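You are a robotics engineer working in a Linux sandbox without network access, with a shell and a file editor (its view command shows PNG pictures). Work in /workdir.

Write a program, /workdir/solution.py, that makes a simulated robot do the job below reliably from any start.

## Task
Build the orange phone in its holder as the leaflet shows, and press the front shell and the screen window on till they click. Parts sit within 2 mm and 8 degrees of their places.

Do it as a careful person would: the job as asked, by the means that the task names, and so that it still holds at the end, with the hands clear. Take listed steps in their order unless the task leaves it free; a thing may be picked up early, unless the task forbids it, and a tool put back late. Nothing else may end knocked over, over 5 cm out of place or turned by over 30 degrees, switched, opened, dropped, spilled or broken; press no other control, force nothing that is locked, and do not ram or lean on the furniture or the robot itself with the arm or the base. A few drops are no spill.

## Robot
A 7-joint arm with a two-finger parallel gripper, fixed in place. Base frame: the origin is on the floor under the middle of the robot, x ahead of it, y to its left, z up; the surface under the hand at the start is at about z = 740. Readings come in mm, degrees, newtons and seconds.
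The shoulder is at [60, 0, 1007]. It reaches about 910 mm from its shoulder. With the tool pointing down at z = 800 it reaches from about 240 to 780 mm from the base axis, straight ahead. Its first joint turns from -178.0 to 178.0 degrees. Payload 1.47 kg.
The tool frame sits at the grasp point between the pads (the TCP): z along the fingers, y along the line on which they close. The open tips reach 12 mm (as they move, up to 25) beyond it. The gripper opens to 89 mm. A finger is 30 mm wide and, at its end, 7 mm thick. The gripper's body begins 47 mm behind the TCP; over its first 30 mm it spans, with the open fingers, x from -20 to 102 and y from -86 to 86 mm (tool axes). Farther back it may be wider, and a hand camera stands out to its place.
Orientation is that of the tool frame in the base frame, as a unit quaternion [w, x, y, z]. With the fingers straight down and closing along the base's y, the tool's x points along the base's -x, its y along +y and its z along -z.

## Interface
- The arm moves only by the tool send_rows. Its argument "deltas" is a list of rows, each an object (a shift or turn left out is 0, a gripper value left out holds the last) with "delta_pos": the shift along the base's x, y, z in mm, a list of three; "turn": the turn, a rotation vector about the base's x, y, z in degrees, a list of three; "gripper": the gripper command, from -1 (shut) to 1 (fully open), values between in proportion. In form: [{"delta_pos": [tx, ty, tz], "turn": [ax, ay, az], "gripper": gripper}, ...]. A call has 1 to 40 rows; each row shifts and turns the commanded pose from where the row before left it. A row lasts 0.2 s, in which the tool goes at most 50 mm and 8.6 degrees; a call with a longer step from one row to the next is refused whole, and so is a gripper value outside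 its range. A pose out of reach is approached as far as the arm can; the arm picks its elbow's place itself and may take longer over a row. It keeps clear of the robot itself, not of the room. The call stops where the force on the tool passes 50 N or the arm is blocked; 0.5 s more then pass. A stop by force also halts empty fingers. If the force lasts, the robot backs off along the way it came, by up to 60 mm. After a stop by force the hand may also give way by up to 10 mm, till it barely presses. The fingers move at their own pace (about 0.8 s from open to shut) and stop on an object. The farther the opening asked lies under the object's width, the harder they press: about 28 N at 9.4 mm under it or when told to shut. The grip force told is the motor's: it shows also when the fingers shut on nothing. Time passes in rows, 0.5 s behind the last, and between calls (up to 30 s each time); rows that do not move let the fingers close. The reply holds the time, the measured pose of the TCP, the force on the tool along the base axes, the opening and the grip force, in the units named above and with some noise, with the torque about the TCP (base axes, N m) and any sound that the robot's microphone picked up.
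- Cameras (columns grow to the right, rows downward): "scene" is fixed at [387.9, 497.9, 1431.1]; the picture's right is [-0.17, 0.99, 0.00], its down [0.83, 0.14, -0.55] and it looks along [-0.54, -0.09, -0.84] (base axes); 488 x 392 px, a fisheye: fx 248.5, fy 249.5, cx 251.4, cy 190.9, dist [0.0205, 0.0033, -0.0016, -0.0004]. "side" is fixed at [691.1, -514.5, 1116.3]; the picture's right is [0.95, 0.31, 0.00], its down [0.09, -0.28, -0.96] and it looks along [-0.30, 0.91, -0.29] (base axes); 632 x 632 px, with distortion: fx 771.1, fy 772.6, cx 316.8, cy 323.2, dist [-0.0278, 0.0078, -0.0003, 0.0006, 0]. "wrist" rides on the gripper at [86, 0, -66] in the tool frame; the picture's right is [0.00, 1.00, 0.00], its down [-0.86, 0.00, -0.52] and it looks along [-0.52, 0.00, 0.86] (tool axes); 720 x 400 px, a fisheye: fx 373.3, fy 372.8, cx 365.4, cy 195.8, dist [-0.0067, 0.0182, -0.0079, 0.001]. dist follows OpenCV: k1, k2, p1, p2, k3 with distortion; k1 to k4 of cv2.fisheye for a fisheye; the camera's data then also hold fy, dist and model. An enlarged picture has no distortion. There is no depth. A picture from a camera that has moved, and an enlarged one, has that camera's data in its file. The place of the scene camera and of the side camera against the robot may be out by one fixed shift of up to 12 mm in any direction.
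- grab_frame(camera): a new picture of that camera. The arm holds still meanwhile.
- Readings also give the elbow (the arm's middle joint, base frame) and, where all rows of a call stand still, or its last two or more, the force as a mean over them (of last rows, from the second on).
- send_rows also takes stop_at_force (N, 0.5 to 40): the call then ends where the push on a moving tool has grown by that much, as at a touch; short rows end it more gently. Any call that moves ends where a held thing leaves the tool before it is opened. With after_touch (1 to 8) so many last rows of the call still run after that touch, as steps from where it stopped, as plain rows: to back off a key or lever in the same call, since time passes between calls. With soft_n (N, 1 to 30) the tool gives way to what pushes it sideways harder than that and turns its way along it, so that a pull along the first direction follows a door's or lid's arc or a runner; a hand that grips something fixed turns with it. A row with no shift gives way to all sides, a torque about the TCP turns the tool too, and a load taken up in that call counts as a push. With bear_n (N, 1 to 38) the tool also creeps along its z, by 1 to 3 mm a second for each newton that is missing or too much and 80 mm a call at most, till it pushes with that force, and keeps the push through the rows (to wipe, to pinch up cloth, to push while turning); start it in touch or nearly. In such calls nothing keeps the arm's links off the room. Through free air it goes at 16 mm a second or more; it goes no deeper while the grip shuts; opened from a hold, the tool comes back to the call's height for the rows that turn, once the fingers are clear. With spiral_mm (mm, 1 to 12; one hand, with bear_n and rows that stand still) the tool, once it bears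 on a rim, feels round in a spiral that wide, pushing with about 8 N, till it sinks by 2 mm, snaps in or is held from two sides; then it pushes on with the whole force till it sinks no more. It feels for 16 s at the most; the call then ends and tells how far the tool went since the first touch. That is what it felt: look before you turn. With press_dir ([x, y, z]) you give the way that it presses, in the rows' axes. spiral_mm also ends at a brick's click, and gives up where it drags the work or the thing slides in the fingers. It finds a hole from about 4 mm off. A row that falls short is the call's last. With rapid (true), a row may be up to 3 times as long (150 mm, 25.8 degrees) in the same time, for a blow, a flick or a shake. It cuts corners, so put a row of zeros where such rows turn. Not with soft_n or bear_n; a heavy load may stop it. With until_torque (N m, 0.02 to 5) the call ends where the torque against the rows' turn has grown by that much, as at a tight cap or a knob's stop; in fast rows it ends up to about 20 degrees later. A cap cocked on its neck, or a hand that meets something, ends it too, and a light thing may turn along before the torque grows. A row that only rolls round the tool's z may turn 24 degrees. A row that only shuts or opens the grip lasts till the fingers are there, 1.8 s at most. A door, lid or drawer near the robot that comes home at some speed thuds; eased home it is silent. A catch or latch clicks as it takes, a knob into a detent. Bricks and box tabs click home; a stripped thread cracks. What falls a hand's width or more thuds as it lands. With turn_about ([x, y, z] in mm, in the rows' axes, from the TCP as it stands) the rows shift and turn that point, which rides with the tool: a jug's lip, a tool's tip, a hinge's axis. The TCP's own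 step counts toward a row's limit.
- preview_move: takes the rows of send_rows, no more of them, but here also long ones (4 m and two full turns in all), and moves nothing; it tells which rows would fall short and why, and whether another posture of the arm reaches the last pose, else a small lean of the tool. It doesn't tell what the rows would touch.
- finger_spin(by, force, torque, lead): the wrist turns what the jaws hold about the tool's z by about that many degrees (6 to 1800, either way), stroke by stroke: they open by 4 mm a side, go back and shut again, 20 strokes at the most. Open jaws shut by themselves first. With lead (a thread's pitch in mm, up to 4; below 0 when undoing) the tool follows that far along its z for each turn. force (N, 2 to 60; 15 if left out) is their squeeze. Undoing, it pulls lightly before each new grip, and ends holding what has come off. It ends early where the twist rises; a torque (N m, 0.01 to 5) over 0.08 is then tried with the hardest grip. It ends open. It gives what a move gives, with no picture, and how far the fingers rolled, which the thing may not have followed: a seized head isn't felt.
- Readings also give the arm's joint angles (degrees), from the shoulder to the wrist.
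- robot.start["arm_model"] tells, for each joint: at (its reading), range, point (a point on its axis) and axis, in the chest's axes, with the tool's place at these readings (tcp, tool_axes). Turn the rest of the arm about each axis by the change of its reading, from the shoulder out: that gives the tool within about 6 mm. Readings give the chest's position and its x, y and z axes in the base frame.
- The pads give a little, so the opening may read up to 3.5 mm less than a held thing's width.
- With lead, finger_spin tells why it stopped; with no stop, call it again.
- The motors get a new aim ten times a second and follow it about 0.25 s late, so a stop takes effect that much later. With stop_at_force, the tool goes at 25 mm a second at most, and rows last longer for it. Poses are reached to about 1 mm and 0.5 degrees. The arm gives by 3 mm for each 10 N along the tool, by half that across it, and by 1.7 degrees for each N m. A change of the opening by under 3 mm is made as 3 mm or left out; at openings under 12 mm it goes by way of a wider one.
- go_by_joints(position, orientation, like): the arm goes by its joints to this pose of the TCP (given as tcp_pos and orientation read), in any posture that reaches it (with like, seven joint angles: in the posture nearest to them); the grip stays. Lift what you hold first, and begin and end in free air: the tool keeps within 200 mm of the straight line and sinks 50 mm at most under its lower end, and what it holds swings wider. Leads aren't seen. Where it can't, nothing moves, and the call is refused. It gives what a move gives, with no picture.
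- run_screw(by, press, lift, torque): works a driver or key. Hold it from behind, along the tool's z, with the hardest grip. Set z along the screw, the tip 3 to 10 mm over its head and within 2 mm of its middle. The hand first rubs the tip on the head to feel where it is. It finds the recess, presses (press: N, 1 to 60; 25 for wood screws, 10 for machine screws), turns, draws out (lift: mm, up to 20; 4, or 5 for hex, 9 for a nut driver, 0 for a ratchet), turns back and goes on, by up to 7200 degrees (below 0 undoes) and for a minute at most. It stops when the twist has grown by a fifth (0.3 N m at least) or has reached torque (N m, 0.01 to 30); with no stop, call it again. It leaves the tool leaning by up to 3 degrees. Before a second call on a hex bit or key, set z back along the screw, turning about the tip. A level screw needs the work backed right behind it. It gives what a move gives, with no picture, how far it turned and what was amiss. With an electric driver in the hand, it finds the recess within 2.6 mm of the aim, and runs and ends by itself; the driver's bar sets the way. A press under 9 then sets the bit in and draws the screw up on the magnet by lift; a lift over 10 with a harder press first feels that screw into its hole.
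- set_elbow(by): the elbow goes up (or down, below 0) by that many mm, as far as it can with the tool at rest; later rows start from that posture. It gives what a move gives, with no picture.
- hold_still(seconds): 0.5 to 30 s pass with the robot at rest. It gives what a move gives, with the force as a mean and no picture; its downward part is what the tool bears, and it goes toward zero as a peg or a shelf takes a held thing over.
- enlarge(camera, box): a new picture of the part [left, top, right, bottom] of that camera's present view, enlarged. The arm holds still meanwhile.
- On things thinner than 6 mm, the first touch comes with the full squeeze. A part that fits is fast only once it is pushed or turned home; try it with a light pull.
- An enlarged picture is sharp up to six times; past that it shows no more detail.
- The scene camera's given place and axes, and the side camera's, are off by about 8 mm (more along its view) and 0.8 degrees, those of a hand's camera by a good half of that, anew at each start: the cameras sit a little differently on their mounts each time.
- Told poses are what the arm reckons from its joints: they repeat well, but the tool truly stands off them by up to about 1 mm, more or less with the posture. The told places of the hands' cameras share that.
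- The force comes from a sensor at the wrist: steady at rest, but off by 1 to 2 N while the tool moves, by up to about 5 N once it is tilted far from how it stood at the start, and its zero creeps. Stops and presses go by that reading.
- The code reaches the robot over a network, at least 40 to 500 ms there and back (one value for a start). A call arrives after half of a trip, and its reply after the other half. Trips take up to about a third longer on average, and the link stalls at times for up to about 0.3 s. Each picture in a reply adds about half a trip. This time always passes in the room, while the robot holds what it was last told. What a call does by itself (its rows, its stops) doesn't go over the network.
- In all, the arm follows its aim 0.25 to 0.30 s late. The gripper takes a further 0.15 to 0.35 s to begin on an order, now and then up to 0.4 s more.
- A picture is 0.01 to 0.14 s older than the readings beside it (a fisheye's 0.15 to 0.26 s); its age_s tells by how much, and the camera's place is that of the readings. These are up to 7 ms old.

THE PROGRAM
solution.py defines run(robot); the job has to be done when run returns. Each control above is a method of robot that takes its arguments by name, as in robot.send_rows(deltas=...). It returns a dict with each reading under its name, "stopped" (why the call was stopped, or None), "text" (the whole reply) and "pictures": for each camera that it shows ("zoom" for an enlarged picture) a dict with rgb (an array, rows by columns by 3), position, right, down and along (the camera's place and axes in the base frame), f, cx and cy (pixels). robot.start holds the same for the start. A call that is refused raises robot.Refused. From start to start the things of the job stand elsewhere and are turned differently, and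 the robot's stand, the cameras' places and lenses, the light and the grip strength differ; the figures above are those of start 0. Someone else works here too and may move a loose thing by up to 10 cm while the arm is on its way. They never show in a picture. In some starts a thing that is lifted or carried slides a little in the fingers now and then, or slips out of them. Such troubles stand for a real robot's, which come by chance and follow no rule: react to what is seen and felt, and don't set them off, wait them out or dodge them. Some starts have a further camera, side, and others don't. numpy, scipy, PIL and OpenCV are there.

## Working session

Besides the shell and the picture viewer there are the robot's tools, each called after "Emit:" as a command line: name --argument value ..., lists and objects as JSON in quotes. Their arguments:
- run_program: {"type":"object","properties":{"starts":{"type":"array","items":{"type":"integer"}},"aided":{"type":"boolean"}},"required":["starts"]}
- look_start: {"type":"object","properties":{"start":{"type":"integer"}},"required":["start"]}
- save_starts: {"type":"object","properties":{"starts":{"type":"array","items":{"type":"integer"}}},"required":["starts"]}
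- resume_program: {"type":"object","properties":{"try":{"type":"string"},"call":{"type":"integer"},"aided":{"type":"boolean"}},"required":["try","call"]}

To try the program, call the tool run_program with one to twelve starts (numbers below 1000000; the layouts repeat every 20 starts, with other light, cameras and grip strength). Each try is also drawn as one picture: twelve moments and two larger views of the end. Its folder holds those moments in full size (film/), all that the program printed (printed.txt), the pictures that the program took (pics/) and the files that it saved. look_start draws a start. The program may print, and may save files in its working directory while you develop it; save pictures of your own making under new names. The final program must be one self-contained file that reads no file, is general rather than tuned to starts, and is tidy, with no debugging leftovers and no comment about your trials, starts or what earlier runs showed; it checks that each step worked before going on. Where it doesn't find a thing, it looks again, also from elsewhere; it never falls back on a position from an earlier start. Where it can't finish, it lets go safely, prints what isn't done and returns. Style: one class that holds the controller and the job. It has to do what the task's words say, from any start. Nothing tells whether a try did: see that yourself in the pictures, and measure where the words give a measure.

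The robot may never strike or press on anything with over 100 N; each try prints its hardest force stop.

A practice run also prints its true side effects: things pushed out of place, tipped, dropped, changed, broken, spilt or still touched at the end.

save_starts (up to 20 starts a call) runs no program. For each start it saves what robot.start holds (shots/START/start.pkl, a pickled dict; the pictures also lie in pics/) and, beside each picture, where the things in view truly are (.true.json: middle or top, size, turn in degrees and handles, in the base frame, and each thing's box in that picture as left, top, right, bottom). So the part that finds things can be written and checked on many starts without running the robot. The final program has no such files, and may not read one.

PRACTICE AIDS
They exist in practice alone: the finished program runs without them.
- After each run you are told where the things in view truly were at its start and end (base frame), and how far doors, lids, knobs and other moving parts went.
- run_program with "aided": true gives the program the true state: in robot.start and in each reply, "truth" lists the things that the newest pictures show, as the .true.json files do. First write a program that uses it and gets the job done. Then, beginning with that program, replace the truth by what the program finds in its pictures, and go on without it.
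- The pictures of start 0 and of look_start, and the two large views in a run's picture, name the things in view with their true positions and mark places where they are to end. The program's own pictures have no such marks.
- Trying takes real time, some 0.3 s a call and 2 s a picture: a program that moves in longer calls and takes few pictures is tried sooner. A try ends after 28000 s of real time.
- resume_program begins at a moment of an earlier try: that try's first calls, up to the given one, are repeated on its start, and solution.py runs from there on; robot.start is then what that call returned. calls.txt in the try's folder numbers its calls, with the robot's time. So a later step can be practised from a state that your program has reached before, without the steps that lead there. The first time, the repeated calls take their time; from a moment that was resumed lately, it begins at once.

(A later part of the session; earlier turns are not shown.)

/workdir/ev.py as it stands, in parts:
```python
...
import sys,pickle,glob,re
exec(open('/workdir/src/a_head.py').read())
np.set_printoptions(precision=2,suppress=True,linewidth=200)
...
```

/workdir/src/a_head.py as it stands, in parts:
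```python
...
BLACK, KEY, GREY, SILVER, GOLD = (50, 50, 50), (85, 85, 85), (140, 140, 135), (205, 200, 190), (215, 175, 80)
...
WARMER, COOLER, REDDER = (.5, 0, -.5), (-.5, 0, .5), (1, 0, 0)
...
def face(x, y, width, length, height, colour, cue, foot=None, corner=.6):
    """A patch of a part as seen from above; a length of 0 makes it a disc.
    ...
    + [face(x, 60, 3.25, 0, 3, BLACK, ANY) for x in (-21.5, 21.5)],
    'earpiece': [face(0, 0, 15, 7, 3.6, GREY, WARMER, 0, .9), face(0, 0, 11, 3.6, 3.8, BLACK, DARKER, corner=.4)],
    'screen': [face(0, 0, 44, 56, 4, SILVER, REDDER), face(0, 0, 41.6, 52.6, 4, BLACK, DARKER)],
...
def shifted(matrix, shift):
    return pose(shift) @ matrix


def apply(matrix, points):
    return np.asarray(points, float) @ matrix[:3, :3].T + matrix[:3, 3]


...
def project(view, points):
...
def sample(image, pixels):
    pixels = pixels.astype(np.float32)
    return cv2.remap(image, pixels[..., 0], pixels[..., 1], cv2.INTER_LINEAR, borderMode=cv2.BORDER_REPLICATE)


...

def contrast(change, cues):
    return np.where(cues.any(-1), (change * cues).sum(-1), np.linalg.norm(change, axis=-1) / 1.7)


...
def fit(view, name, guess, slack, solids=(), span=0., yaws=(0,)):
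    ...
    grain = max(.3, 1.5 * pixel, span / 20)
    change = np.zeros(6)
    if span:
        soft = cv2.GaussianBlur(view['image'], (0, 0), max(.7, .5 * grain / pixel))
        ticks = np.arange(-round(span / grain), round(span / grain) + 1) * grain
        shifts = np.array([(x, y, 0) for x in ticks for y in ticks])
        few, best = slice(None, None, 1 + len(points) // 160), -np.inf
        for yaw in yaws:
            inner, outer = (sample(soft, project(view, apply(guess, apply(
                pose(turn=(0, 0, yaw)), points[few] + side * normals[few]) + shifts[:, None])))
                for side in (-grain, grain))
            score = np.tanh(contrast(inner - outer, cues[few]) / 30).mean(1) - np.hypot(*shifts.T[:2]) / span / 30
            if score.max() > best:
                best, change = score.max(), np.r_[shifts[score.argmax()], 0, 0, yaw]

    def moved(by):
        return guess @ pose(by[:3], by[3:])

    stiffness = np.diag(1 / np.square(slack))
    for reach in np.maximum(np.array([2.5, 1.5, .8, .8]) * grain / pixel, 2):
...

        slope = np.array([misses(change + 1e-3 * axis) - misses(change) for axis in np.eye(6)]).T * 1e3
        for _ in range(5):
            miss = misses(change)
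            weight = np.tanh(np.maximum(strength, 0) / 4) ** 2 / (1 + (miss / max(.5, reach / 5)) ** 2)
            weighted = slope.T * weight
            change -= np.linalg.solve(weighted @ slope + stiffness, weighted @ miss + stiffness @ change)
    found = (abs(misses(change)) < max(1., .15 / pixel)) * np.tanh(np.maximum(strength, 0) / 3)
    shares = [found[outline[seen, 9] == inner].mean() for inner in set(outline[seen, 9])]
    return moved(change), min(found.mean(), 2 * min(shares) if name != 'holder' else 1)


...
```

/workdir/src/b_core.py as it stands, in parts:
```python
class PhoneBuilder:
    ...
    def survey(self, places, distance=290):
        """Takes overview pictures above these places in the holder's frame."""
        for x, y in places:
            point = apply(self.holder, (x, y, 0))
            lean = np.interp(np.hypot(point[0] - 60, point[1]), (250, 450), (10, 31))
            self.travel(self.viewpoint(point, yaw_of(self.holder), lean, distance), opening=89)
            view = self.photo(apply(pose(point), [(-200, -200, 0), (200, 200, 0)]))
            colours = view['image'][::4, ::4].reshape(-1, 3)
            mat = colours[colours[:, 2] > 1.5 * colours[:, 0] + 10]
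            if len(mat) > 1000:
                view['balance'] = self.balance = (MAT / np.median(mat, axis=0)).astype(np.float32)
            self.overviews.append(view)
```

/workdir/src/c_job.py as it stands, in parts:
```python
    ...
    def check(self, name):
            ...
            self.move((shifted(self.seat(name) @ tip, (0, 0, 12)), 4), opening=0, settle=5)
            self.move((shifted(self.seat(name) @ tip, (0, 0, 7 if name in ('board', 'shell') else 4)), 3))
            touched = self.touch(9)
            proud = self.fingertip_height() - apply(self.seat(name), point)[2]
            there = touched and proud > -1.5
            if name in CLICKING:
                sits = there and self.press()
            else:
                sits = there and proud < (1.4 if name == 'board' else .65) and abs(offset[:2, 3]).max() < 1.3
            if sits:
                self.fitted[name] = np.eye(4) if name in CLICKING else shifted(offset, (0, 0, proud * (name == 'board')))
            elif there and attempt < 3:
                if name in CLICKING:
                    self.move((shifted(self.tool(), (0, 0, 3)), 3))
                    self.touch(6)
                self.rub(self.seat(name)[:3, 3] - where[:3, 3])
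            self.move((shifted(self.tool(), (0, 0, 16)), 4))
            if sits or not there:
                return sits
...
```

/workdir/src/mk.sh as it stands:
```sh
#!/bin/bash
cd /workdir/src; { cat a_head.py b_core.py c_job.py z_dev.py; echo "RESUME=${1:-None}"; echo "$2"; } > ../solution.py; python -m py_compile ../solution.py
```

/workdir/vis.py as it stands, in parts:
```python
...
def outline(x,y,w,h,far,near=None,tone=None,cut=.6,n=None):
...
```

Emit:
run_program --starts '[22,27,34,31,38,36]'

```text
start 22: the program ran to its end; ended at 248 s after 119 calls; force stops 0; side effects: none; picture: runs/018_start22/film.png
truly, at the start (base frame, mm): rear housing middle [361.0, 400.0, 752.0], turned -30.0 degrees; phone cell middle [623.0, 213.0, 756.0], turned -42.0 degrees; ringer middle [670.0, 176.0, 756.0], turned -42.0 degrees; vibrator motor middle [537.0, 113.0, 756.0], turned -42.0 degrees; rear camera middle [581.0, 73.0, 756.0], turned -42.0 degrees; torch diode middle [503.0, 76.0, 756.0], turned -42.0 degrees; torch diode middle [547.0, 36.0, 756.0], turned -42.0 degrees; earphone connector middle [622.0, 29.0, 756.0], turned -42.0 degrees; aerial strip middle [592.0, 138.0, 756.0], turned -42.0 degrees; charging connector middle [590.0, -6.0, 756.0], turned -42.0 degrees; mouthpiece capsule middle [469.0, 39.0, 756.0], turned -42.0 degrees; main board middle [694.0, 105.0, 754.0], turned -42.0 degrees; phone screen middle [296.0, 307.0, 755.0], turned -41.0 degrees; earpiece middle [513.0, -1.0, 755.0], turned -42.0 degrees; call key strip middle [317.0, 190.0, 757.0], turned -41.0 degrees; number pad middle [245.0, 248.0, 757.0], turned -41.0 degrees
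truly, at the end (base frame, mm): rear housing middle [498.0, 229.0, 756.0], turned -45.0 degrees; phone cell middle [623.0, 213.0, 756.0], turned -42.0 degrees; ringer middle [670.0, 176.0, 756.0], turned -42.0 degrees; vibrator motor middle [537.0, 113.0, 756.0], turned -42.0 degrees; rear camera middle [581.0, 73.0, 756.0], turned -42.0 degrees; torch diode middle [503.0, 76.0, 756.0], turned -42.0 degrees; torch diode middle [547.0, 36.0, 756.0], turned -42.0 degrees; earphone connector middle [622.0, 29.0, 756.0], turned -42.0 degrees; aerial strip middle [592.0, 138.0, 756.0], turned -42.0 degrees; charging connector middle [590.0, -6.0, 756.0], turned -42.0 degrees; mouthpiece capsule middle [469.0, 39.0, 756.0], turned -42.0 degrees; main board middle [498.0, 228.0, 760.0], turned -45.0 degrees; phone screen middle [296.0, 307.0, 755.0], turned -41.0 degrees; earpiece middle [513.0, -1.0, 755.0], turned -42.0 degrees; call key strip middle [317.0, 190.0, 757.0], turned -41.0 degrees; number pad middle [245.0, 248.0, 757.0], turned -41.0 degrees
 | fitted 1

start 27: the program ran to its end; ended at 251 s after 125 calls; force stops 0; side effects: none; picture: runs/018_start27/film.png
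truly, at the start (base frame, mm): rear housing middle [519.0, 396.0, 752.0], turned -44.0 degrees; phone cell middle [773.0, 204.0, 756.0], turned -47.0 degrees; ringer middle [817.0, 162.0, 756.0], turned -47.0 degrees; vibrator motor middle [679.0, 111.0, 756.0], turned -47.0 degrees; rear camera middle [719.0, 67.0, 756.0], turned -47.0 degrees; torch diode middle [642.0, 77.0, 756.0], turned -47.0 degrees; torch diode middle [682.0, 33.0, 756.0], turned -47.0 degrees; earphone connector middle [757.0, 20.0, 756.0], turned -47.0 degrees; aerial strip middle [736.0, 131.0, 756.0], turned -47.0 degrees; charging connector middle [722.0, -12.0, 756.0], turned -47.0 degrees; mouthpiece capsule middle [605.0, 43.0, 756.0], turned -47.0 degrees; main board middle [835.0, 89.0, 754.0], turned -47.0 degrees; phone screen middle [431.0, 305.0, 755.0], turned -44.0 degrees; earpiece middle [646.0, -1.0, 755.0], turned -47.0 degrees; call key strip middle [446.0, 188.0, 757.0], turned -44.0 degrees; number pad middle [378.0, 250.0, 757.0], turned -44.0 degrees
truly, at the end (base frame, mm): rear housing middle [639.0, 229.0, 756.0], turned -45.0 degrees; phone cell middle [773.0, 204.0, 756.0], turned -47.0 degrees; ringer middle [817.0, 162.0, 756.0], turned -47.0 degrees; vibrator motor middle [679.0, 111.0, 756.0], turned -47.0 degrees; rear camera middle [719.0, 67.0, 756.0], turned -47.0 degrees; torch diode middle [642.0, 77.0, 756.0], turned -47.0 degrees; torch diode middle [682.0, 33.0, 756.0], turned -47.0 degrees; earphone connector middle [757.0, 20.0, 756.0], turned -47.0 degrees; aerial strip middle [736.0, 131.0, 756.0], turned -47.0 degrees; charging connector middle [722.0, -12.0, 756.0], turned -47.0 degrees; mouthpiece capsule middle [605.0, 43.0, 756.0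], turned -47.0 degrees; main board middle [639.0, 229.0, 760.0], turned -45.0 degrees; phone screen middle [431.0, 305.0, 755.0], turned -44.0 degrees; earpiece middle [646.0, -1.0, 755.0], turned -47.0 degrees; call key strip middle [446.0, 188.0, 757.0], turned -44.0 degrees; number pad middle [378.0, 250.0, 757.0], turned -44.0 degrees
 | fitted 1

start 34: the program ran to its end; ended at 296 s after 127 calls; force stops 0; side effects: none; picture: runs/018_start34/film.png
truly, at the start (base frame, mm): rear housing middle [435.0, 418.0, 752.0], turned -44.0 degrees; phone cell middle [700.0, 215.0, 756.0], turned -50.0 degrees; ringer middle [742.0, 172.0, 756.0], turned -50.0 degrees; vibrator motor middle [601.0, 128.0, 756.0], turned -50.0 degrees; rear camera middle [640.0, 82.0, 756.0], turned -50.0 degrees; torch diode middle [563.0, 96.0, 756.0], turned -50.0 degrees; torch diode middle [601.0, 50.0, 756.0], turned -50.0 degrees; earphone connector middle [675.0, 33.0, 756.0], turned -50.0 degrees; aerial strip middle [660.0, 145.0, 756.0], turned -50.0 degrees; charging connector middle [638.0, 2.0, 756.0], turned -50.0 degrees; mouthpiece capsule middle [524.0, 64.0, 756.0], turned -50.0 degrees; main board middle [756.0, 98.0, 754.0], turned -50.0 degrees; phone screen middle [347.0, 328.0, 755.0], turned -44.0 degrees; earpiece middle [563.0, 18.0, 755.0], turned -50.0 degrees; call key strip middle [362.0, 210.0, 757.0], turned -44.0 degrees; number pad middle [294.0, 272.0, 757.0], turned -44.0 degrees
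truly, at the end (base frame, mm): rear housing middle [569.0, 229.0, 756.0], turned -45.0 degrees; phone cell middle [700.0, 215.0, 756.0], turned -50.0 degrees; ringer middle [742.0, 172.0, 756.0], turned -50.0 degrees; vibrator motor middle [601.0, 128.0, 756.0], turned -50.0 degrees; rear camera middle [640.0, 82.0, 756.0], turned -50.0 degrees; torch diode middle [563.0, 96.0, 756.0], turned -50.0 degrees; torch diode middle [601.0, 50.0, 756.0], turned -50.0 degrees; earphone connector middle [675.0, 33.0, 756.0], turned -50.0 degrees; aerial strip middle [660.0, 145.0, 756.0], turned -50.0 degrees; charging connector middle [638.0, 2.0, 756.0], turned -50.0 degrees; mouthpiece capsule middle [524.0, 64.0, 756.0], turned -50.0 degrees; main board middle [568.0, 229.0, 760.0], turned -45.0 degrees; phone screen middle [347.0, 328.0, 755.0], turned -44.0 degrees; earpiece middle [563.0, 18.0, 755.0], turned -50.0 degrees; call key strip middle [362.0, 210.0, 757.0], turned -44.0 degrees; number pad middle [294.0, 272.0, 757.0], turned -44.0 degrees
 | fitted 1

start 31: the program ran to its end; ended at 314 s after 129 calls; force stops 0; side effects: none; picture: runs/018_start31/film.png
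truly, at the start (base frame, mm): rear housing middle [384.0, 409.0, 752.0], turned -46.0 degrees; phone cell middle [629.0, 217.0, 756.0], turned -42.0 degrees; ringer middle [676.0, 180.0, 756.0], turned -42.0 degrees; vibrator motor middle [543.0, 117.0, 756.0], turned -42.0 degrees; rear camera middle [588.0, 77.0, 756.0], turned -42.0 degrees; torch diode middle [510.0, 80.0, 756.0], turned -42.0 degrees; torch diode middle [554.0, 40.0, 756.0], turned -42.0 degrees; earphone connector middle [629.0, 33.0, 756.0], turned -42.0 degrees; aerial strip middle [599.0, 142.0, 756.0], turned -42.0 degrees; charging connector middle [597.0, -2.0, 756.0], turned -42.0 degrees; mouthpiece capsule middle [476.0, 43.0, 756.0], turned -42.0 degrees; main board middle [701.0, 109.0, 754.0], turned -42.0 degrees; phone screen middle [294.0, 321.0, 755.0], turned -46.0 degrees; earpiece middle [520.0, 3.0, 755.0], turned -42.0 degrees; call key strip middle [305.0, 203.0, 757.0], turned -46.0 degrees; number pad middle [239.0, 267.0, 757.0], turned -46.0 degrees
truly, at the end (base frame, mm): rear housing middle [498.0, 229.0, 756.0], turned -45.0 degrees; phone cell middle [629.0, 217.0, 756.0], turned -42.0 degrees; ringer middle [676.0, 180.0, 756.0], turned -42.0 degrees; vibrator motor middle [543.0, 117.0, 756.0], turned -42.0 degrees; rear camera middle [588.0, 77.0, 756.0], turned -42.0 degrees; torch diode middle [510.0, 80.0, 756.0], turned -42.0 degrees; torch diode middle [554.0, 40.0, 756.0], turned -42.0 degrees; earphone connector middle [629.0, 33.0, 756.0], turned -42.0 degrees; aerial strip middle [599.0, 142.0, 756.0], turned -42.0 degrees; charging connector middle [597.0, -2.0, 756.0], turned -42.0 degrees; mouthpiece capsule middle [476.0, 43.0, 756.0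], turned -42.0 degrees; main board middle [497.0, 229.0, 760.0], turned -45.0 degrees; phone screen middle [294.0, 321.0, 755.0], turned -46.0 degrees; earpiece middle [520.0, 3.0, 755.0], turned -42.0 degrees; call key strip middle [305.0, 203.0, 757.0], turned -46.0 degrees; number pad middle [239.0, 267.0, 757.0], turned -46.0 degrees
 | fitted 1

start 38: the program ran to its end; ended at 391 s after 182 calls; force stops 0; side effects: none; picture: runs/018_start38/film.png
truly, at the start (base frame, mm): rear housing middle [338.0, 509.0, 752.0], turned -44.0 degrees; phone cell middle [594.0, 325.0, 756.0], turned -44.0 degrees; ringer middle [640.0, 287.0, 756.0], turned -44.0 degrees; vibrator motor middle [505.0, 227.0, 756.0], turned -44.0 degrees; rear camera middle [549.0, 186.0, 756.0], turned -44.0 degrees; torch diode middle [471.0, 191.0, 756.0], turned -44.0 degrees; torch diode middle [514.0, 150.0, 756.0], turned -44.0 degrees; earphone connector middle [589.0, 141.0, 756.0], turned -44.0 degrees; aerial strip middle [561.0, 251.0, 756.0], turned -44.0 degrees; charging connector middle [556.0, 107.0, 756.0], turned -44.0 degrees; mouthpiece capsule middle [436.0, 155.0, 756.0], turned -44.0 degrees; main board middle [663.0, 215.0, 754.0], turned -44.0 degrees; phone screen middle [251.0, 418.0, 755.0], turned -44.0 degrees; earpiece middle [479.0, 114.0, 755.0], turned -44.0 degrees; call key strip middle [266.0, 301.0, 757.0], turned -44.0 degrees; number pad middle [198.0, 363.0, 757.0], turned -44.0 degrees
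truly, at the end (base frame, mm): rear housing middle [462.0, 336.0, 756.0], turned -45.0 degrees; phone cell middle [594.0, 325.0, 756.0], turned -44.0 degrees; ringer middle [640.0, 287.0, 756.0], turned -44.0 degrees; vibrator motor middle [505.0, 227.0, 756.0], turned -44.0 degrees; rear camera middle [549.0, 186.0, 756.0], turned -44.0 degrees; torch diode middle [471.0, 191.0, 756.0], turned -44.0 degrees; torch diode middle [514.0, 150.0, 756.0], turned -44.0 degrees; earphone connector middle [589.0, 141.0, 756.0], turned -44.0 degrees; aerial strip middle [561.0, 251.0, 756.0], turned -44.0 degrees; charging connector middle [556.0, 107.0, 756.0], turned -44.0 degrees; mouthpiece capsule middle [436.0, 155.0, 756.0], turned -44.0 degrees; main board middle [462.0, 336.0, 760.0], turned -45.0 degrees; phone screen middle [251.0, 418.0, 755.0], turned -44.0 degrees; earpiece middle [503.0, 378.0, 762.0], turned -45.0 degrees; call key strip middle [266.0, 301.0, 757.0], turned -44.0 degrees; number pad middle [198.0, 363.0, 757.0], turned -44.0 degrees
 | fitted 2

start 36: the program ran to its end; ended at 245 s after 119 calls; force stops 0; side effects: none; picture: runs/018_start36/film.png
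truly, at the start (base frame, mm): rear housing middle [399.0, 525.0, 752.0], turned -44.0 degrees; phone cell middle [676.0, 307.0, 756.0], turned -43.0 degrees; ringer middle [722.0, 269.0, 756.0], turned -43.0 degrees; vibrator motor middle [588.0, 209.0, 756.0], turned -43.0 degrees; rear camera middle [631.0, 167.0, 756.0], turned -43.0 degrees; torch diode middle [553.0, 172.0, 756.0], turned -43.0 degrees; torch diode middle [597.0, 131.0, 756.0], turned -43.0 degrees; earphone connector middle [672.0, 123.0, 756.0], turned -43.0 degrees; aerial strip middle [644.0, 233.0, 756.0], turned -43.0 degrees; charging connector middle [639.0, 88.0, 756.0], turned -43.0 degrees; mouthpiece capsule middle [519.0, 136.0, 756.0], turned -43.0 degrees; main board middle [745.0, 197.0, 754.0], turned -43.0 degrees; phone screen middle [311.0, 434.0, 755.0], turned -44.0 degrees; earpiece middle [563.0, 95.0, 755.0], turned -43.0 degrees; call key strip middle [326.0, 317.0, 757.0], turned -44.0 degrees; number pad middle [258.0, 379.0, 757.0], turned -44.0 degrees
truly, at the end (base frame, mm): rear housing middle [533.0, 335.0, 756.0], turned -45.0 degrees; phone cell middle [676.0, 307.0, 756.0], turned -43.0 degrees; ringer middle [722.0, 269.0, 756.0], turned -43.0 degrees; vibrator motor middle [588.0, 209.0, 756.0], turned -43.0 degrees; rear camera middle [631.0, 167.0, 756.0], turned -43.0 degrees; torch diode middle [553.0, 172.0, 756.0], turned -43.0 degrees; torch diode middle [597.0, 131.0, 756.0], turned -43.0 degrees; earphone connector middle [672.0, 123.0, 756.0], turned -43.0 degrees; aerial strip middle [644.0, 233.0, 756.0], turned -43.0 degrees; charging connector middle [639.0, 88.0, 756.0], turned -43.0 degrees; mouthpiece capsule middle [519.0, 136.0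, 756.0], turned -43.0 degrees; main board middle [533.0, 334.0, 760.0], turned -45.0 degrees; phone screen middle [311.0, 434.0, 755.0], turned -44.0 degrees; earpiece middle [563.0, 95.0, 755.0], turned -43.0 degrees; call key strip middle [326.0, 317.0, 757.0], turned -44.0 degrees; number pad middle [258.0, 379.0, 757.0], turned -44.0 degrees
 | fitted 1
```

```bash
cd /workdir; python sm.py 018 | sed -n '8,40p'; for s in 22 27 34 31 38 36; do tail -n 3 runs/018_start$s/log.txt | cut -c1-200 | head -3; done
```

```text
housing
  22   PT(1.2,10,-0.3) T[0.1 0.1 -0.4] | #22 f0.97 (0.3 0.1 -0) proud -0.06 ok
  27   PT(1.6,10,0.0) T[0.4 -0.8 0.1] T[-0.2 -0.5 0.1] | #25 f0.95 (-0.2 0.1 -0) proud 0.15 ok
  31   PT(1.8,10,-0.3) T[0.1 -0.0 -0.1] | #22 f1.00 (-0.1 0.2 0) proud -0.40 ok
  34   PT(1.4,10,-0.4) T[-0.2 0.2 0.4] | #22 f1.00 (-0.2 0.4 -0) proud 0.06 ok
  36   PT(1.7,10,-0.3) F[0.3 0.5 -0.4] | #22 f0.94 (0.4 -0.1 0) proud -0.26 ok
  38   PT(1.5,10,-0.6) T[-0.1 -0.1 0.1] | #30 f1.00 (-0.3 0.2 0) proud -0.04 ok
board
  22   PT(-1.4,10,-0.7) T[0.4 0.3 -0.3] | #38 f0.13 (0.5 0.0 0) NO
  22   x S1 S5 x x x x
  27   PT(-1.3,25,0.4) T[0.0 -0.1 0.9] | #41 f0.18 (0.1 0.3 0) NO
  27   x S1 S5 x x x x
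  31   PT(-1.1,10,-1.1) T[0.8 -0.1 -0.1] T[0.3 -0.1 -0.2] | #42 f0.26 (-0.2 0.2 0) NO
  31   x S1 S5 x x x x
  34   PT(-1.5,10,-1.4) T[-0.4 0.1 -0.1] | #38 f0.31 (-0.5 0.2 0) NO
  34   x S1 x S5 x x x x
  36   PT(-1.3,10,-0.2) F[-0.0 0.4 -0.8] | #38 f0.29 (0.3 0.1 -0) NO
  36   x S1 S5 x x x x
  38   PT(-1.4,10,-1.2) T[-0.1 0.3 0.5] | #46 f0.57 (-0.4 0.2 0) proud -0.44 ok
earpiece
  38   PT(1.4,25,-0.6) T[0.1 -0.1 0.2] | #59 f0.27 (0.4 0.1 -0) NO
  38   x S1 S5 x x x x
=> board False off  picks 1 touches 1 t=244
Not done: board, earpiece, screen, number pad, call keys, shell, window
      118 send t=248.1 p=[454.1, 236.2, 886.2] F=[0.1, 0.3, -0.1] o=88.5 [116, 51, -97, 130, 64, 66, -65]  
=> board False off  picks 1 touches 1 t=247
Not done: board, earpiece, screen, number pad, call keys, shell, window
      121 send t=250.5 p=[647.6, 186.0, 886.3] F=[0.4, 0.6, -0.3] o=88.8 [68, 51, -71, 95, 59, 66, -53]  
=> board False off  picks 1 touches 1 t=292
Not done: board, earpiece, screen, number pad, call keys, shell, window
      123 send t=295.8 p=[585.1, 177.7, 886.4] F=[-0.6, 0.2, -0.5] o=88.4 [83, 50, -82, 110, 62, 66, -63]  
=> board False off  picks 1 touches 2 t=309
Not done: board, earpiece, screen, number pad, call keys, shell, window
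      128 send t=313.6 p=[505.8, 184.4, 886.4] F=[-0.4, 0.6, 0.0] o=88.5 [103, 50, -93, 126, 63, 64, -58]  
=> earpiece False off  picks 1 touches 1 t=386
Not done: earpiece, screen, number pad, call keys, shell, window
      172 send t=390.4 p=[359.3, 350.0, 893.9] F=[-0.6, 0.1, 0.2] o=88.8 [156, 27, -103, 144, 56, 26, -37]  
=> board False off  picks 1 touches 1 t=242
Not done: board, earpiece, screen, number pad, call keys, shell, window
      116 send t=245.2 p=[542.0, 290.2, 886.3] F=[0.0, -0.2, -0.3] o=88.3 [97, 58, -86, 108, 66, 69, -38]  
```

```bash
cd /workdir && FZ=1 NF=22 python ev.py board 018_start{22,27,31,34,36,38} | cut -c1-700; python vf.py 018_start22 38 018_start27 41 018_start38 46 59 -c 2 -s 700 -z 4
```

```text
PICK1 f [0.68 0.7  0.75 0.69 0.8  0.63] dz [-0. -0. -0. -0.  0. -0.] ['22#29', '27#32', '31#29', '34#29']
     0: n+0.01/1 f-0.06/3 | 1: n-0.04/1 f+0.05/3 | 2: n-0.06/0 f+0.01/7 | 3: n+0.01/1 f-0.07/7 | 4: n-0.05/0 f-0.02/12 | 5: n+0.01/23 f-0.06/24 | 6: n+0.03/24 f-0.00/24 | 7: n-0.06/24 f+0.11/24 | 8: n+0.03/22 f-0.03/23 | 9: n+0.00/24 f+0.00/24 | 10: n+0.04/26 f-0.05/27 | 11: n+0.03/25 f-0.02/26 | 12: n-0.07/23 f+0.07/26 | 13: n+0.02/25 f-0.02/24 | 14: n-0.02/26 f+0.02/26 | 15: n+0.03/28 f-0.04/28 | 16: n+0.04/27 f-0.01/28 | 17: n-0.05/27 f+0.09/27 | 18: n+0.05/26 f-0.04/27 | 19: n+0.01/26 f+0.04/27 | 20: n-0.07/5 f-0.07/10 | 21: n-0.06/4 f-0.00/7
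INSERT1 f [0.64 0.48 0.79 0.69 0.72 0.64] dz [-0. -0. -0. -0. -0. -0.] ['22#30', '27#33', '31#30', '34#30']
     0: n-0.52/0 f-0.16/5 | 1: n-0.40/0 f+0.01/5 | 2: n-0.35/0 f-0.03/7 | 3: n+0.03/1 f-0.06/11 | 4: n-0.06/1 f-0.05/14 | 5: n-0.00/29 f-0.10/30 | 6: n+0.04/28 f-0.06/29 | 7: n-0.01/27 f+0.07/27 | 8: n+0.05/26 f-0.04/25 | 9: n+0.02/23 f+0.01/22 | 10: n+0.04/31 f-0.03/32 | 11: n+0.06/29 f-0.02/31 | 12: n-0.04/26 f+0.08/30 | 13: n+0.05/28 f-0.03/26 | 14: n-0.01/25 f+0.02/26 | 15: n+0.03/33 f-0.03/33 | 16: n+0.04/31 f-0.00/32 | 17: n-0.03/32 f+0.09/32 | 18: n+0.06/30 f-0.05/31 | 19: n+0.01/26 f+0.02/28 | 20: n-0.32/0 f-0.06/13 | 21: n+0.01/3 f-0.18/4
CHECK1 f [0.14 0.11 0.34 0.31 0.17 0.54] dz [-0. -0. -0. -0. -0. -0.] ['22#38', '27#41', '31#42', '34#38']
     0: f-0.11/1 | 1: n+0.47/2 f-0.20/3 | 2: f-0.07/5 | 3: n+0.07/1 f-0.02/4 | 4: n+0.03/0 f-0.04/6 | 5: n+0.09/13 f-0.11/12 | 6: n+0.11/20 f-0.06/20 | 7: n-0.01/20 f-0.01/20 | 8: n+0.10/20 f-0.11/20 | 9: n+0.03/23 f-0.03/22 | 10: n+0.13/15 f-0.04/14 | 11: n+0.12/21 f-0.06/20 | 12: n-0.04/20 f+0.03/21 | 13: n+0.11/22 f-0.08/19 | 14: n+0.02/24 f-0.00/23 | 15: n+0.12/16 f-0.04/16 | 16: n+0.08/21 f-0.08/21 | 17: n-0.04/20 f+0.08/21 | 18: n+0.02/20 f-0.07/20 | 19: n-0.01/24 f+0.04/22 | 20: n-0.41/7 f-0.76/0 | 21: n-0.65/0
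CHECK*1 f [0.47] dz [0.] ['38#58']
     0: n+0.29/2 f+0.02/5 | 2: n-0.11/2 f+0.01/4 | 21: n-0.59/8
```

View /workdir/v/a.png

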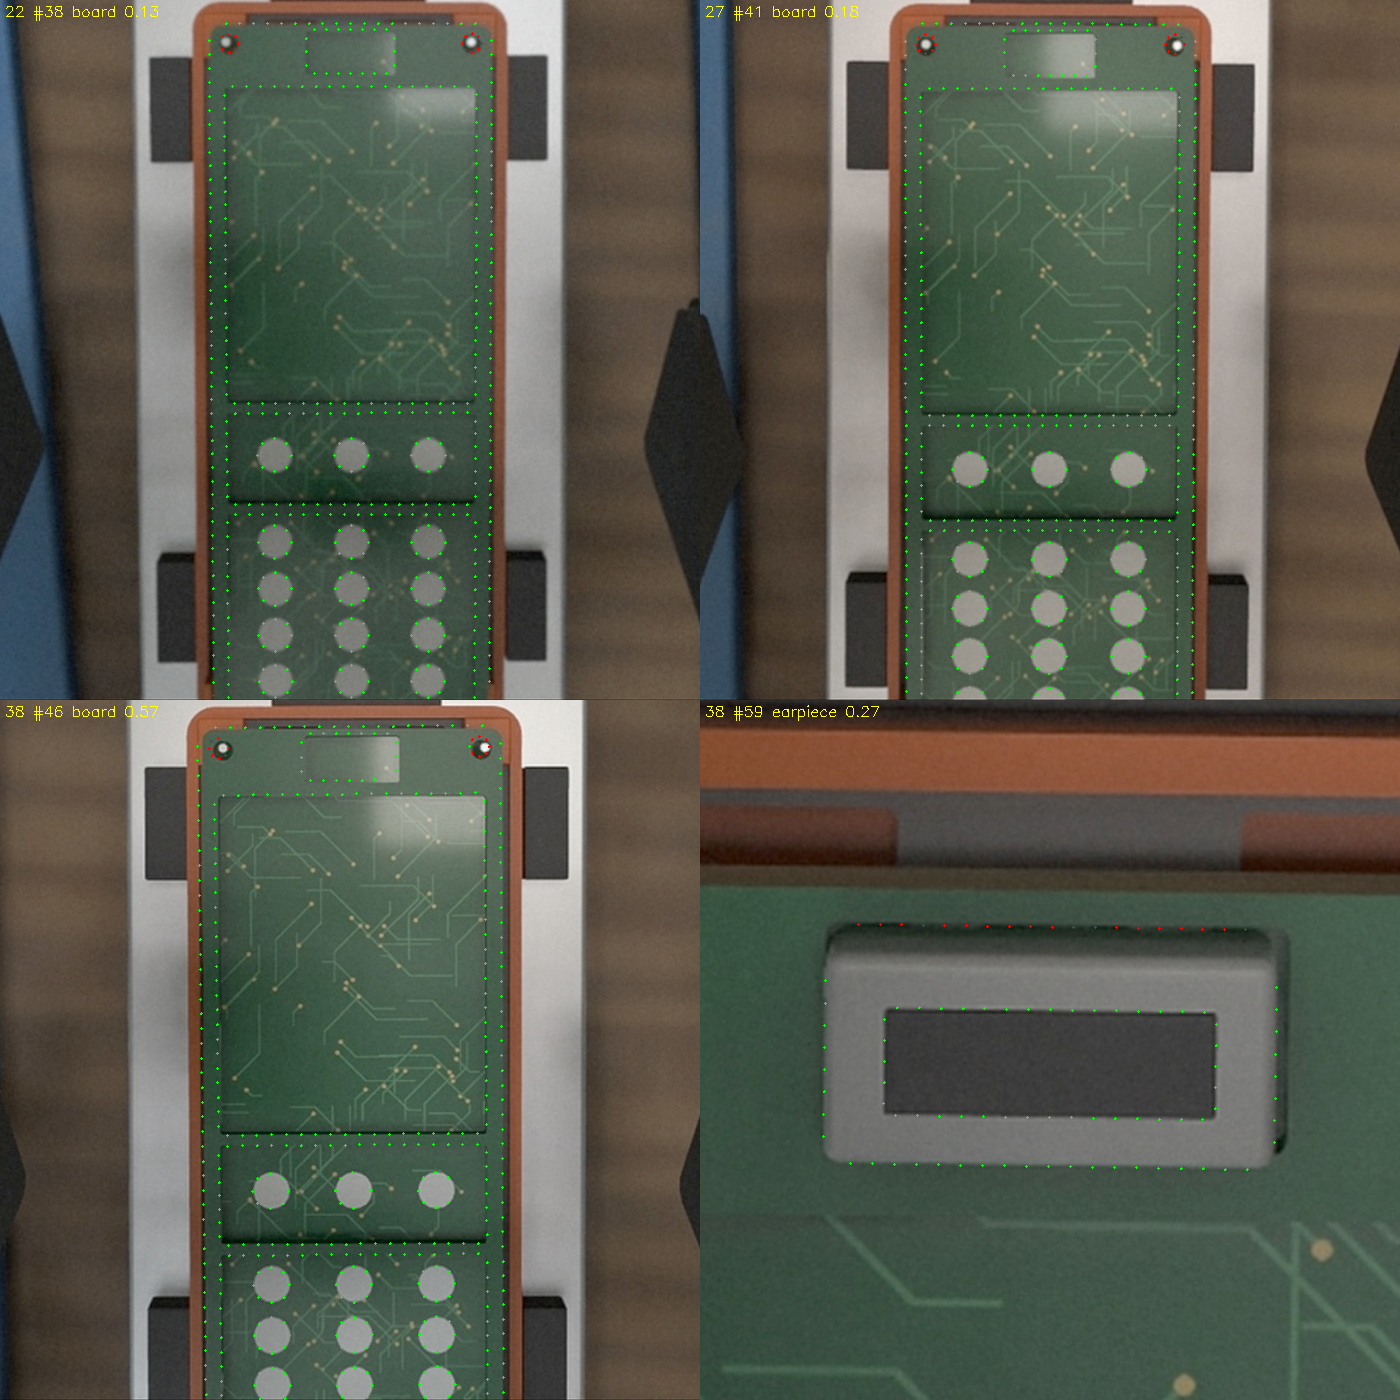

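```bash
cd /workdir/src && python - <<'E'
def sub(fn,a,b,n=1):
    s=open(fn).read(); assert s.count(a)>=1,(fn,a); open(fn,'w').write(s.replace(a,b,n))
h='a_head.py'; c='c_job.py'
sub(h,"""    shares = [found[outline[seen, 9] == inner].mean() for inner in set(outline[seen, 9])]
    return moved(change), min(found.mean(), 2 * min(shares) if name != 'holder' else 1)
""","""    inner = outline[seen, 9] > 0
    if inner.any() and not inner.all():
        # Against the mat, a part has to show both its outer outline and its marks.
        around = sample(view['image'], project(view, apply(moved(change), points + 3 * normals))[None, ~inner])
        if name != 'holder' and is_mat(around).mean() > .5:
            return moved(change), min(found.mean(), 2 * found[inner].mean(), 2 * found[~inner].mean())
    return moved(change), found.mean()
""")
sub(h,"""def contrast(change, cues):""","""def is_mat(colours):
    return colours[..., 2] > 1.35 * colours[..., 0] + 8


def contrast(change, cues):""")
sub(h,"""            inner, outer = (sample(soft""","""            inside, outside = (sample(soft""")
sub(h,"contrast(inner - outer, cues[few])","contrast(inside - outside, cues[few])")
sub(h,"face(0, 0, 15, 7, 3.6, GREY, WARMER, 0, .9)","face(0, 0, 15, 7, 3.6, GREY, REDDER, 0, .9)")
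sub('b_core.py',"mat = colours[colours[:, 2] > 1.5 * colours[:, 0] + 10]","mat = colours[is_mat(colours)]")
sub(c,"proud < (1.4 if name == 'board' else .65)","proud < .65")
sub(c,"shifted(offset, (0, 0, proud * (name == 'board')))","offset")
E
cd ..; FZ=1 NF=0 python ev.py board 018_start{22,27,31,34,36,38} | cut -c1-200;  FZ=1 python ev.py earpiece 018_start38 | cut -c1-200; src/mk.sh None "for k in list(HOUSING_POCKETS): del STEPS[k]"
```

```text
PICK1 f [0.68 0.7  0.75 0.69 0.8  0.63] dz [-0. -0. -0. -0.  0. -0.] ['22#29', '27#32', '31#29', '34#29']
     
INSERT1 f [0.64 0.56 0.79 0.69 0.72 0.64] dz [-0. -0. -0. -0. -0. -0.] ['22#30', '27#33', '31#30', '34#30']
     
CHECK1 f [0.51 0.53 0.52 0.5  0.55 0.54] dz [-0. -0. -0. -0. -0. -0.] ['22#38', '27#41', '31#42', '34#38']
     
CHECK*1 f [0.47] dz [0.] ['38#58']
     
PICK1 f [0.98] dz [-0.] ['38#53']
     0: n-0.05/5 f-0.04/9 | 1: n-0.03/15 f-0.01/17
INSERT1 f [0.91] dz [0.] ['38#54']
     0: n+0.05/2 f+0.01/9 | 1: n-0.01/14 f+0.02/13
CHECK1 f [1.] dz [-0.] ['38#59']
     0: f-0.03/13 | 1: n-0.05/21 f+0.01/18
```

Emit:
run_program --starts '[22,27,34,38]'

```text
start 22: the program ran to its end; ended at 564 s after 283 calls; force stops 1, the hardest at 50 N; side effects: none; picture: runs/019_start22/film.png
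truly, at the start (base frame, mm): rear housing middle [361.0, 400.0, 752.0], turned -30.0 degrees; phone cell middle [623.0, 213.0, 756.0], turned -42.0 degrees; ringer middle [670.0, 176.0, 756.0], turned -42.0 degrees; vibrator motor middle [537.0, 113.0, 756.0], turned -42.0 degrees; rear camera middle [581.0, 73.0, 756.0], turned -42.0 degrees; torch diode middle [503.0, 76.0, 756.0], turned -42.0 degrees; torch diode middle [547.0, 36.0, 756.0], turned -42.0 degrees; earphone connector middle [622.0, 29.0, 756.0], turned -42.0 degrees; aerial strip middle [592.0, 138.0, 756.0], turned -42.0 degrees; charging connector middle [590.0, -6.0, 756.0], turned -42.0 degrees; mouthpiece capsule middle [469.0, 39.0, 756.0], turned -42.0 degrees; main board middle [694.0, 105.0, 754.0], turned -42.0 degrees; phone screen middle [296.0, 307.0, 755.0], turned -41.0 degrees; earpiece middle [513.0, -1.0, 755.0], turned -42.0 degrees; call key strip middle [317.0, 190.0, 757.0], turned -41.0 degrees; number pad middle [245.0, 248.0, 757.0], turned -41.0 degrees
truly, at the end (base frame, mm): rear housing middle [498.0, 229.0, 756.0], turned -45.0 degrees; phone cell middle [623.0, 213.0, 756.0], turned -42.0 degrees; ringer middle [670.0, 176.0, 756.0], turned -42.0 degrees; vibrator motor middle [537.0, 113.0, 756.0], turned -42.0 degrees; rear camera middle [581.0, 73.0, 756.0], turned -42.0 degrees; torch diode middle [503.0, 76.0, 756.0], turned -42.0 degrees; torch diode middle [547.0, 36.0, 756.0], turned -42.0 degrees; earphone connector middle [622.0, 29.0, 756.0], turned -42.0 degrees; aerial strip middle [592.0, 138.0, 756.0], turned -42.0 degrees; charging connector middle [590.0, -6.0, 756.0], turned -42.0 degrees; mouthpiece capsule middle [469.0, 39.0, 756.0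], turned -42.0 degrees; main board middle [498.0, 230.0, 760.0], turned -45.0 degrees; phone screen middle [515.0, 247.0, 762.0], turned -45.0 degrees; earpiece middle [539.0, 271.0, 762.0], turned -45.0 degrees; call key strip middle [489.0, 221.0, 764.0], turned -45.0 degrees; number pad middle [467.0, 199.0, 763.0], turned -45.0 degrees
 | fitted 5

start 27: the program ran to its end; ended at 1696 s after 877 calls; force stops 0; side effects: none; picture: runs/019_start27/film.png
truly, at the start (base frame, mm): rear housing middle [519.0, 396.0, 752.0], turned -44.0 degrees; phone cell middle [773.0, 204.0, 756.0], turned -47.0 degrees; ringer middle [817.0, 162.0, 756.0], turned -47.0 degrees; vibrator motor middle [679.0, 111.0, 756.0], turned -47.0 degrees; rear camera middle [719.0, 67.0, 756.0], turned -47.0 degrees; torch diode middle [642.0, 77.0, 756.0], turned -47.0 degrees; torch diode middle [682.0, 33.0, 756.0], turned -47.0 degrees; earphone connector middle [757.0, 20.0, 756.0], turned -47.0 degrees; aerial strip middle [736.0, 131.0, 756.0], turned -47.0 degrees; charging connector middle [722.0, -12.0, 756.0], turned -47.0 degrees; mouthpiece capsule middle [605.0, 43.0, 756.0], turned -47.0 degrees; main board middle [835.0, 89.0, 754.0], turned -47.0 degrees; phone screen middle [431.0, 305.0, 755.0], turned -44.0 degrees; earpiece middle [646.0, -1.0, 755.0], turned -47.0 degrees; call key strip middle [446.0, 188.0, 757.0], turned -44.0 degrees; number pad middle [378.0, 250.0, 757.0], turned -44.0 degrees
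truly, at the end (base frame, mm): rear housing middle [639.0, 229.0, 756.0], turned -45.0 degrees; phone cell middle [773.0, 203.0, 756.0], turned -47.0 degrees; ringer middle [817.0, 162.0, 756.0], turned -47.0 degrees; vibrator motor middle [679.0, 111.0, 756.0], turned -47.0 degrees; rear camera middle [719.0, 67.0, 756.0], turned -47.0 degrees; torch diode middle [642.0, 77.0, 756.0], turned -47.0 degrees; torch diode middle [682.0, 33.0, 756.0], turned -47.0 degrees; earphone connector middle [757.0, 20.0, 756.0], turned -47.0 degrees; aerial strip middle [736.0, 131.0, 756.0], turned -47.0 degrees; charging connector middle [722.0, -12.0, 756.0], turned -47.0 degrees; mouthpiece capsule middle [605.0, 43.0, 756.0], turned -47.0 degrees; main board middle [638.0, 229.0, 760.0], turned -45.0 degrees; phone screen middle [655.0, 245.0, 762.0], turned -45.0 degrees; earpiece middle [680.0, 270.0, 762.0], turned -45.0 degrees; call key strip middle [628.0, 218.0, 763.0], turned -45.0 degrees; number pad middle [608.0, 198.0, 763.0], turned -45.0 degrees
FAIL shell:6/9 | fitted 6

start 34: the program ran to its end; ended at 680 s after 293 calls; force stops 1, the hardest at 50 N; side effects: none; picture: runs/019_start34/film.png
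truly, at the start (base frame, mm): rear housing middle [435.0, 418.0, 752.0], turned -44.0 degrees; phone cell middle [700.0, 215.0, 756.0], turned -50.0 degrees; ringer middle [742.0, 172.0, 756.0], turned -50.0 degrees; vibrator motor middle [601.0, 128.0, 756.0], turned -50.0 degrees; rear camera middle [640.0, 82.0, 756.0], turned -50.0 degrees; torch diode middle [563.0, 96.0, 756.0], turned -50.0 degrees; torch diode middle [601.0, 50.0, 756.0], turned -50.0 degrees; earphone connector middle [675.0, 33.0, 756.0], turned -50.0 degrees; aerial strip middle [660.0, 145.0, 756.0], turned -50.0 degrees; charging connector middle [638.0, 2.0, 756.0], turned -50.0 degrees; mouthpiece capsule middle [524.0, 64.0, 756.0], turned -50.0 degrees; main board middle [756.0, 98.0, 754.0], turned -50.0 degrees; phone screen middle [347.0, 328.0, 755.0], turned -44.0 degrees; earpiece middle [563.0, 18.0, 755.0], turned -50.0 degrees; call key strip middle [362.0, 210.0, 757.0], turned -44.0 degrees; number pad middle [294.0, 272.0, 757.0], turned -44.0 degrees
truly, at the end (base frame, mm): rear housing middle [568.0, 229.0, 756.0], turned -45.0 degrees; phone cell middle [700.0, 215.0, 756.0], turned -50.0 degrees; ringer middle [742.0, 172.0, 756.0], turned -50.0 degrees; vibrator motor middle [601.0, 128.0, 756.0], turned -50.0 degrees; rear camera middle [640.0, 82.0, 756.0], turned -50.0 degrees; torch diode middle [563.0, 96.0, 756.0], turned -50.0 degrees; torch diode middle [601.0, 50.0, 756.0], turned -50.0 degrees; earphone connector middle [675.0, 33.0, 756.0], turned -50.0 degrees; aerial strip middle [660.0, 145.0, 756.0], turned -50.0 degrees; charging connector middle [638.0, 2.0, 756.0], turned -50.0 degrees; mouthpiece capsule middle [524.0, 64.0, 756.0],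 turned -50.0 degrees; main board middle [568.0, 228.0, 760.0], turned -45.0 degrees; phone screen middle [585.0, 246.0, 762.0], turned -45.0 degrees; earpiece middle [610.0, 270.0, 762.0], turned -45.0 degrees; call key strip middle [558.0, 218.0, 763.0], turned -45.0 degrees; number pad middle [537.0, 198.0, 763.0], turned -45.0 degrees
FAIL shell:0/0 | fitted 6

start 38: the program ran to its end; ended at 1885 s after 934 calls; force stops 0; side effects: none; picture: runs/019_start38/film.png
truly, at the start (base frame, mm): rear housing middle [338.0, 509.0, 752.0], turned -44.0 degrees; phone cell middle [594.0, 325.0, 756.0], turned -44.0 degrees; ringer middle [640.0, 287.0, 756.0], turned -44.0 degrees; vibrator motor middle [505.0, 227.0, 756.0], turned -44.0 degrees; rear camera middle [549.0, 186.0, 756.0], turned -44.0 degrees; torch diode middle [471.0, 191.0, 756.0], turned -44.0 degrees; torch diode middle [514.0, 150.0, 756.0], turned -44.0 degrees; earphone connector middle [589.0, 141.0, 756.0], turned -44.0 degrees; aerial strip middle [561.0, 251.0, 756.0], turned -44.0 degrees; charging connector middle [556.0, 107.0, 756.0], turned -44.0 degrees; mouthpiece capsule middle [436.0, 155.0, 756.0], turned -44.0 degrees; main board middle [663.0, 215.0, 754.0], turned -44.0 degrees; phone screen middle [251.0, 418.0, 755.0], turned -44.0 degrees; earpiece middle [479.0, 114.0, 755.0], turned -44.0 degrees; call key strip middle [266.0, 301.0, 757.0], turned -44.0 degrees; number pad middle [198.0, 363.0, 757.0], turned -44.0 degrees
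truly, at the end (base frame, mm): rear housing middle [463.0, 335.0, 756.0], turned -45.0 degrees; phone cell middle [594.0, 325.0, 756.0], turned -44.0 degrees; ringer middle [640.0, 287.0, 756.0], turned -44.0 degrees; vibrator motor middle [505.0, 227.0, 756.0], turned -44.0 degrees; rear camera middle [549.0, 186.0, 756.0], turned -44.0 degrees; torch diode middle [471.0, 191.0, 756.0], turned -44.0 degrees; torch diode middle [514.0, 150.0, 756.0], turned -44.0 degrees; earphone connector middle [589.0, 141.0, 756.0], turned -44.0 degrees; aerial strip middle [561.0, 251.0, 756.0], turned -44.0 degrees; charging connector middle [556.0, 107.0, 756.0], turned -44.0 degrees; mouthpiece capsule middle [436.0, 155.0, 756.0], turned -44.0 degrees; main board middle [463.0, 335.0, 760.0], turned -45.0 degrees; phone screen middle [479.0, 352.0, 762.0], turned -45.0 degrees; earpiece middle [504.0, 377.0, 762.0], turned -45.0 degrees; call key strip middle [453.0, 325.0, 763.0], turned -45.0 degrees; number pad middle [432.0, 305.0, 763.0], turned -45.0 degrees
FAIL shell:6/7 | fitted 6
```

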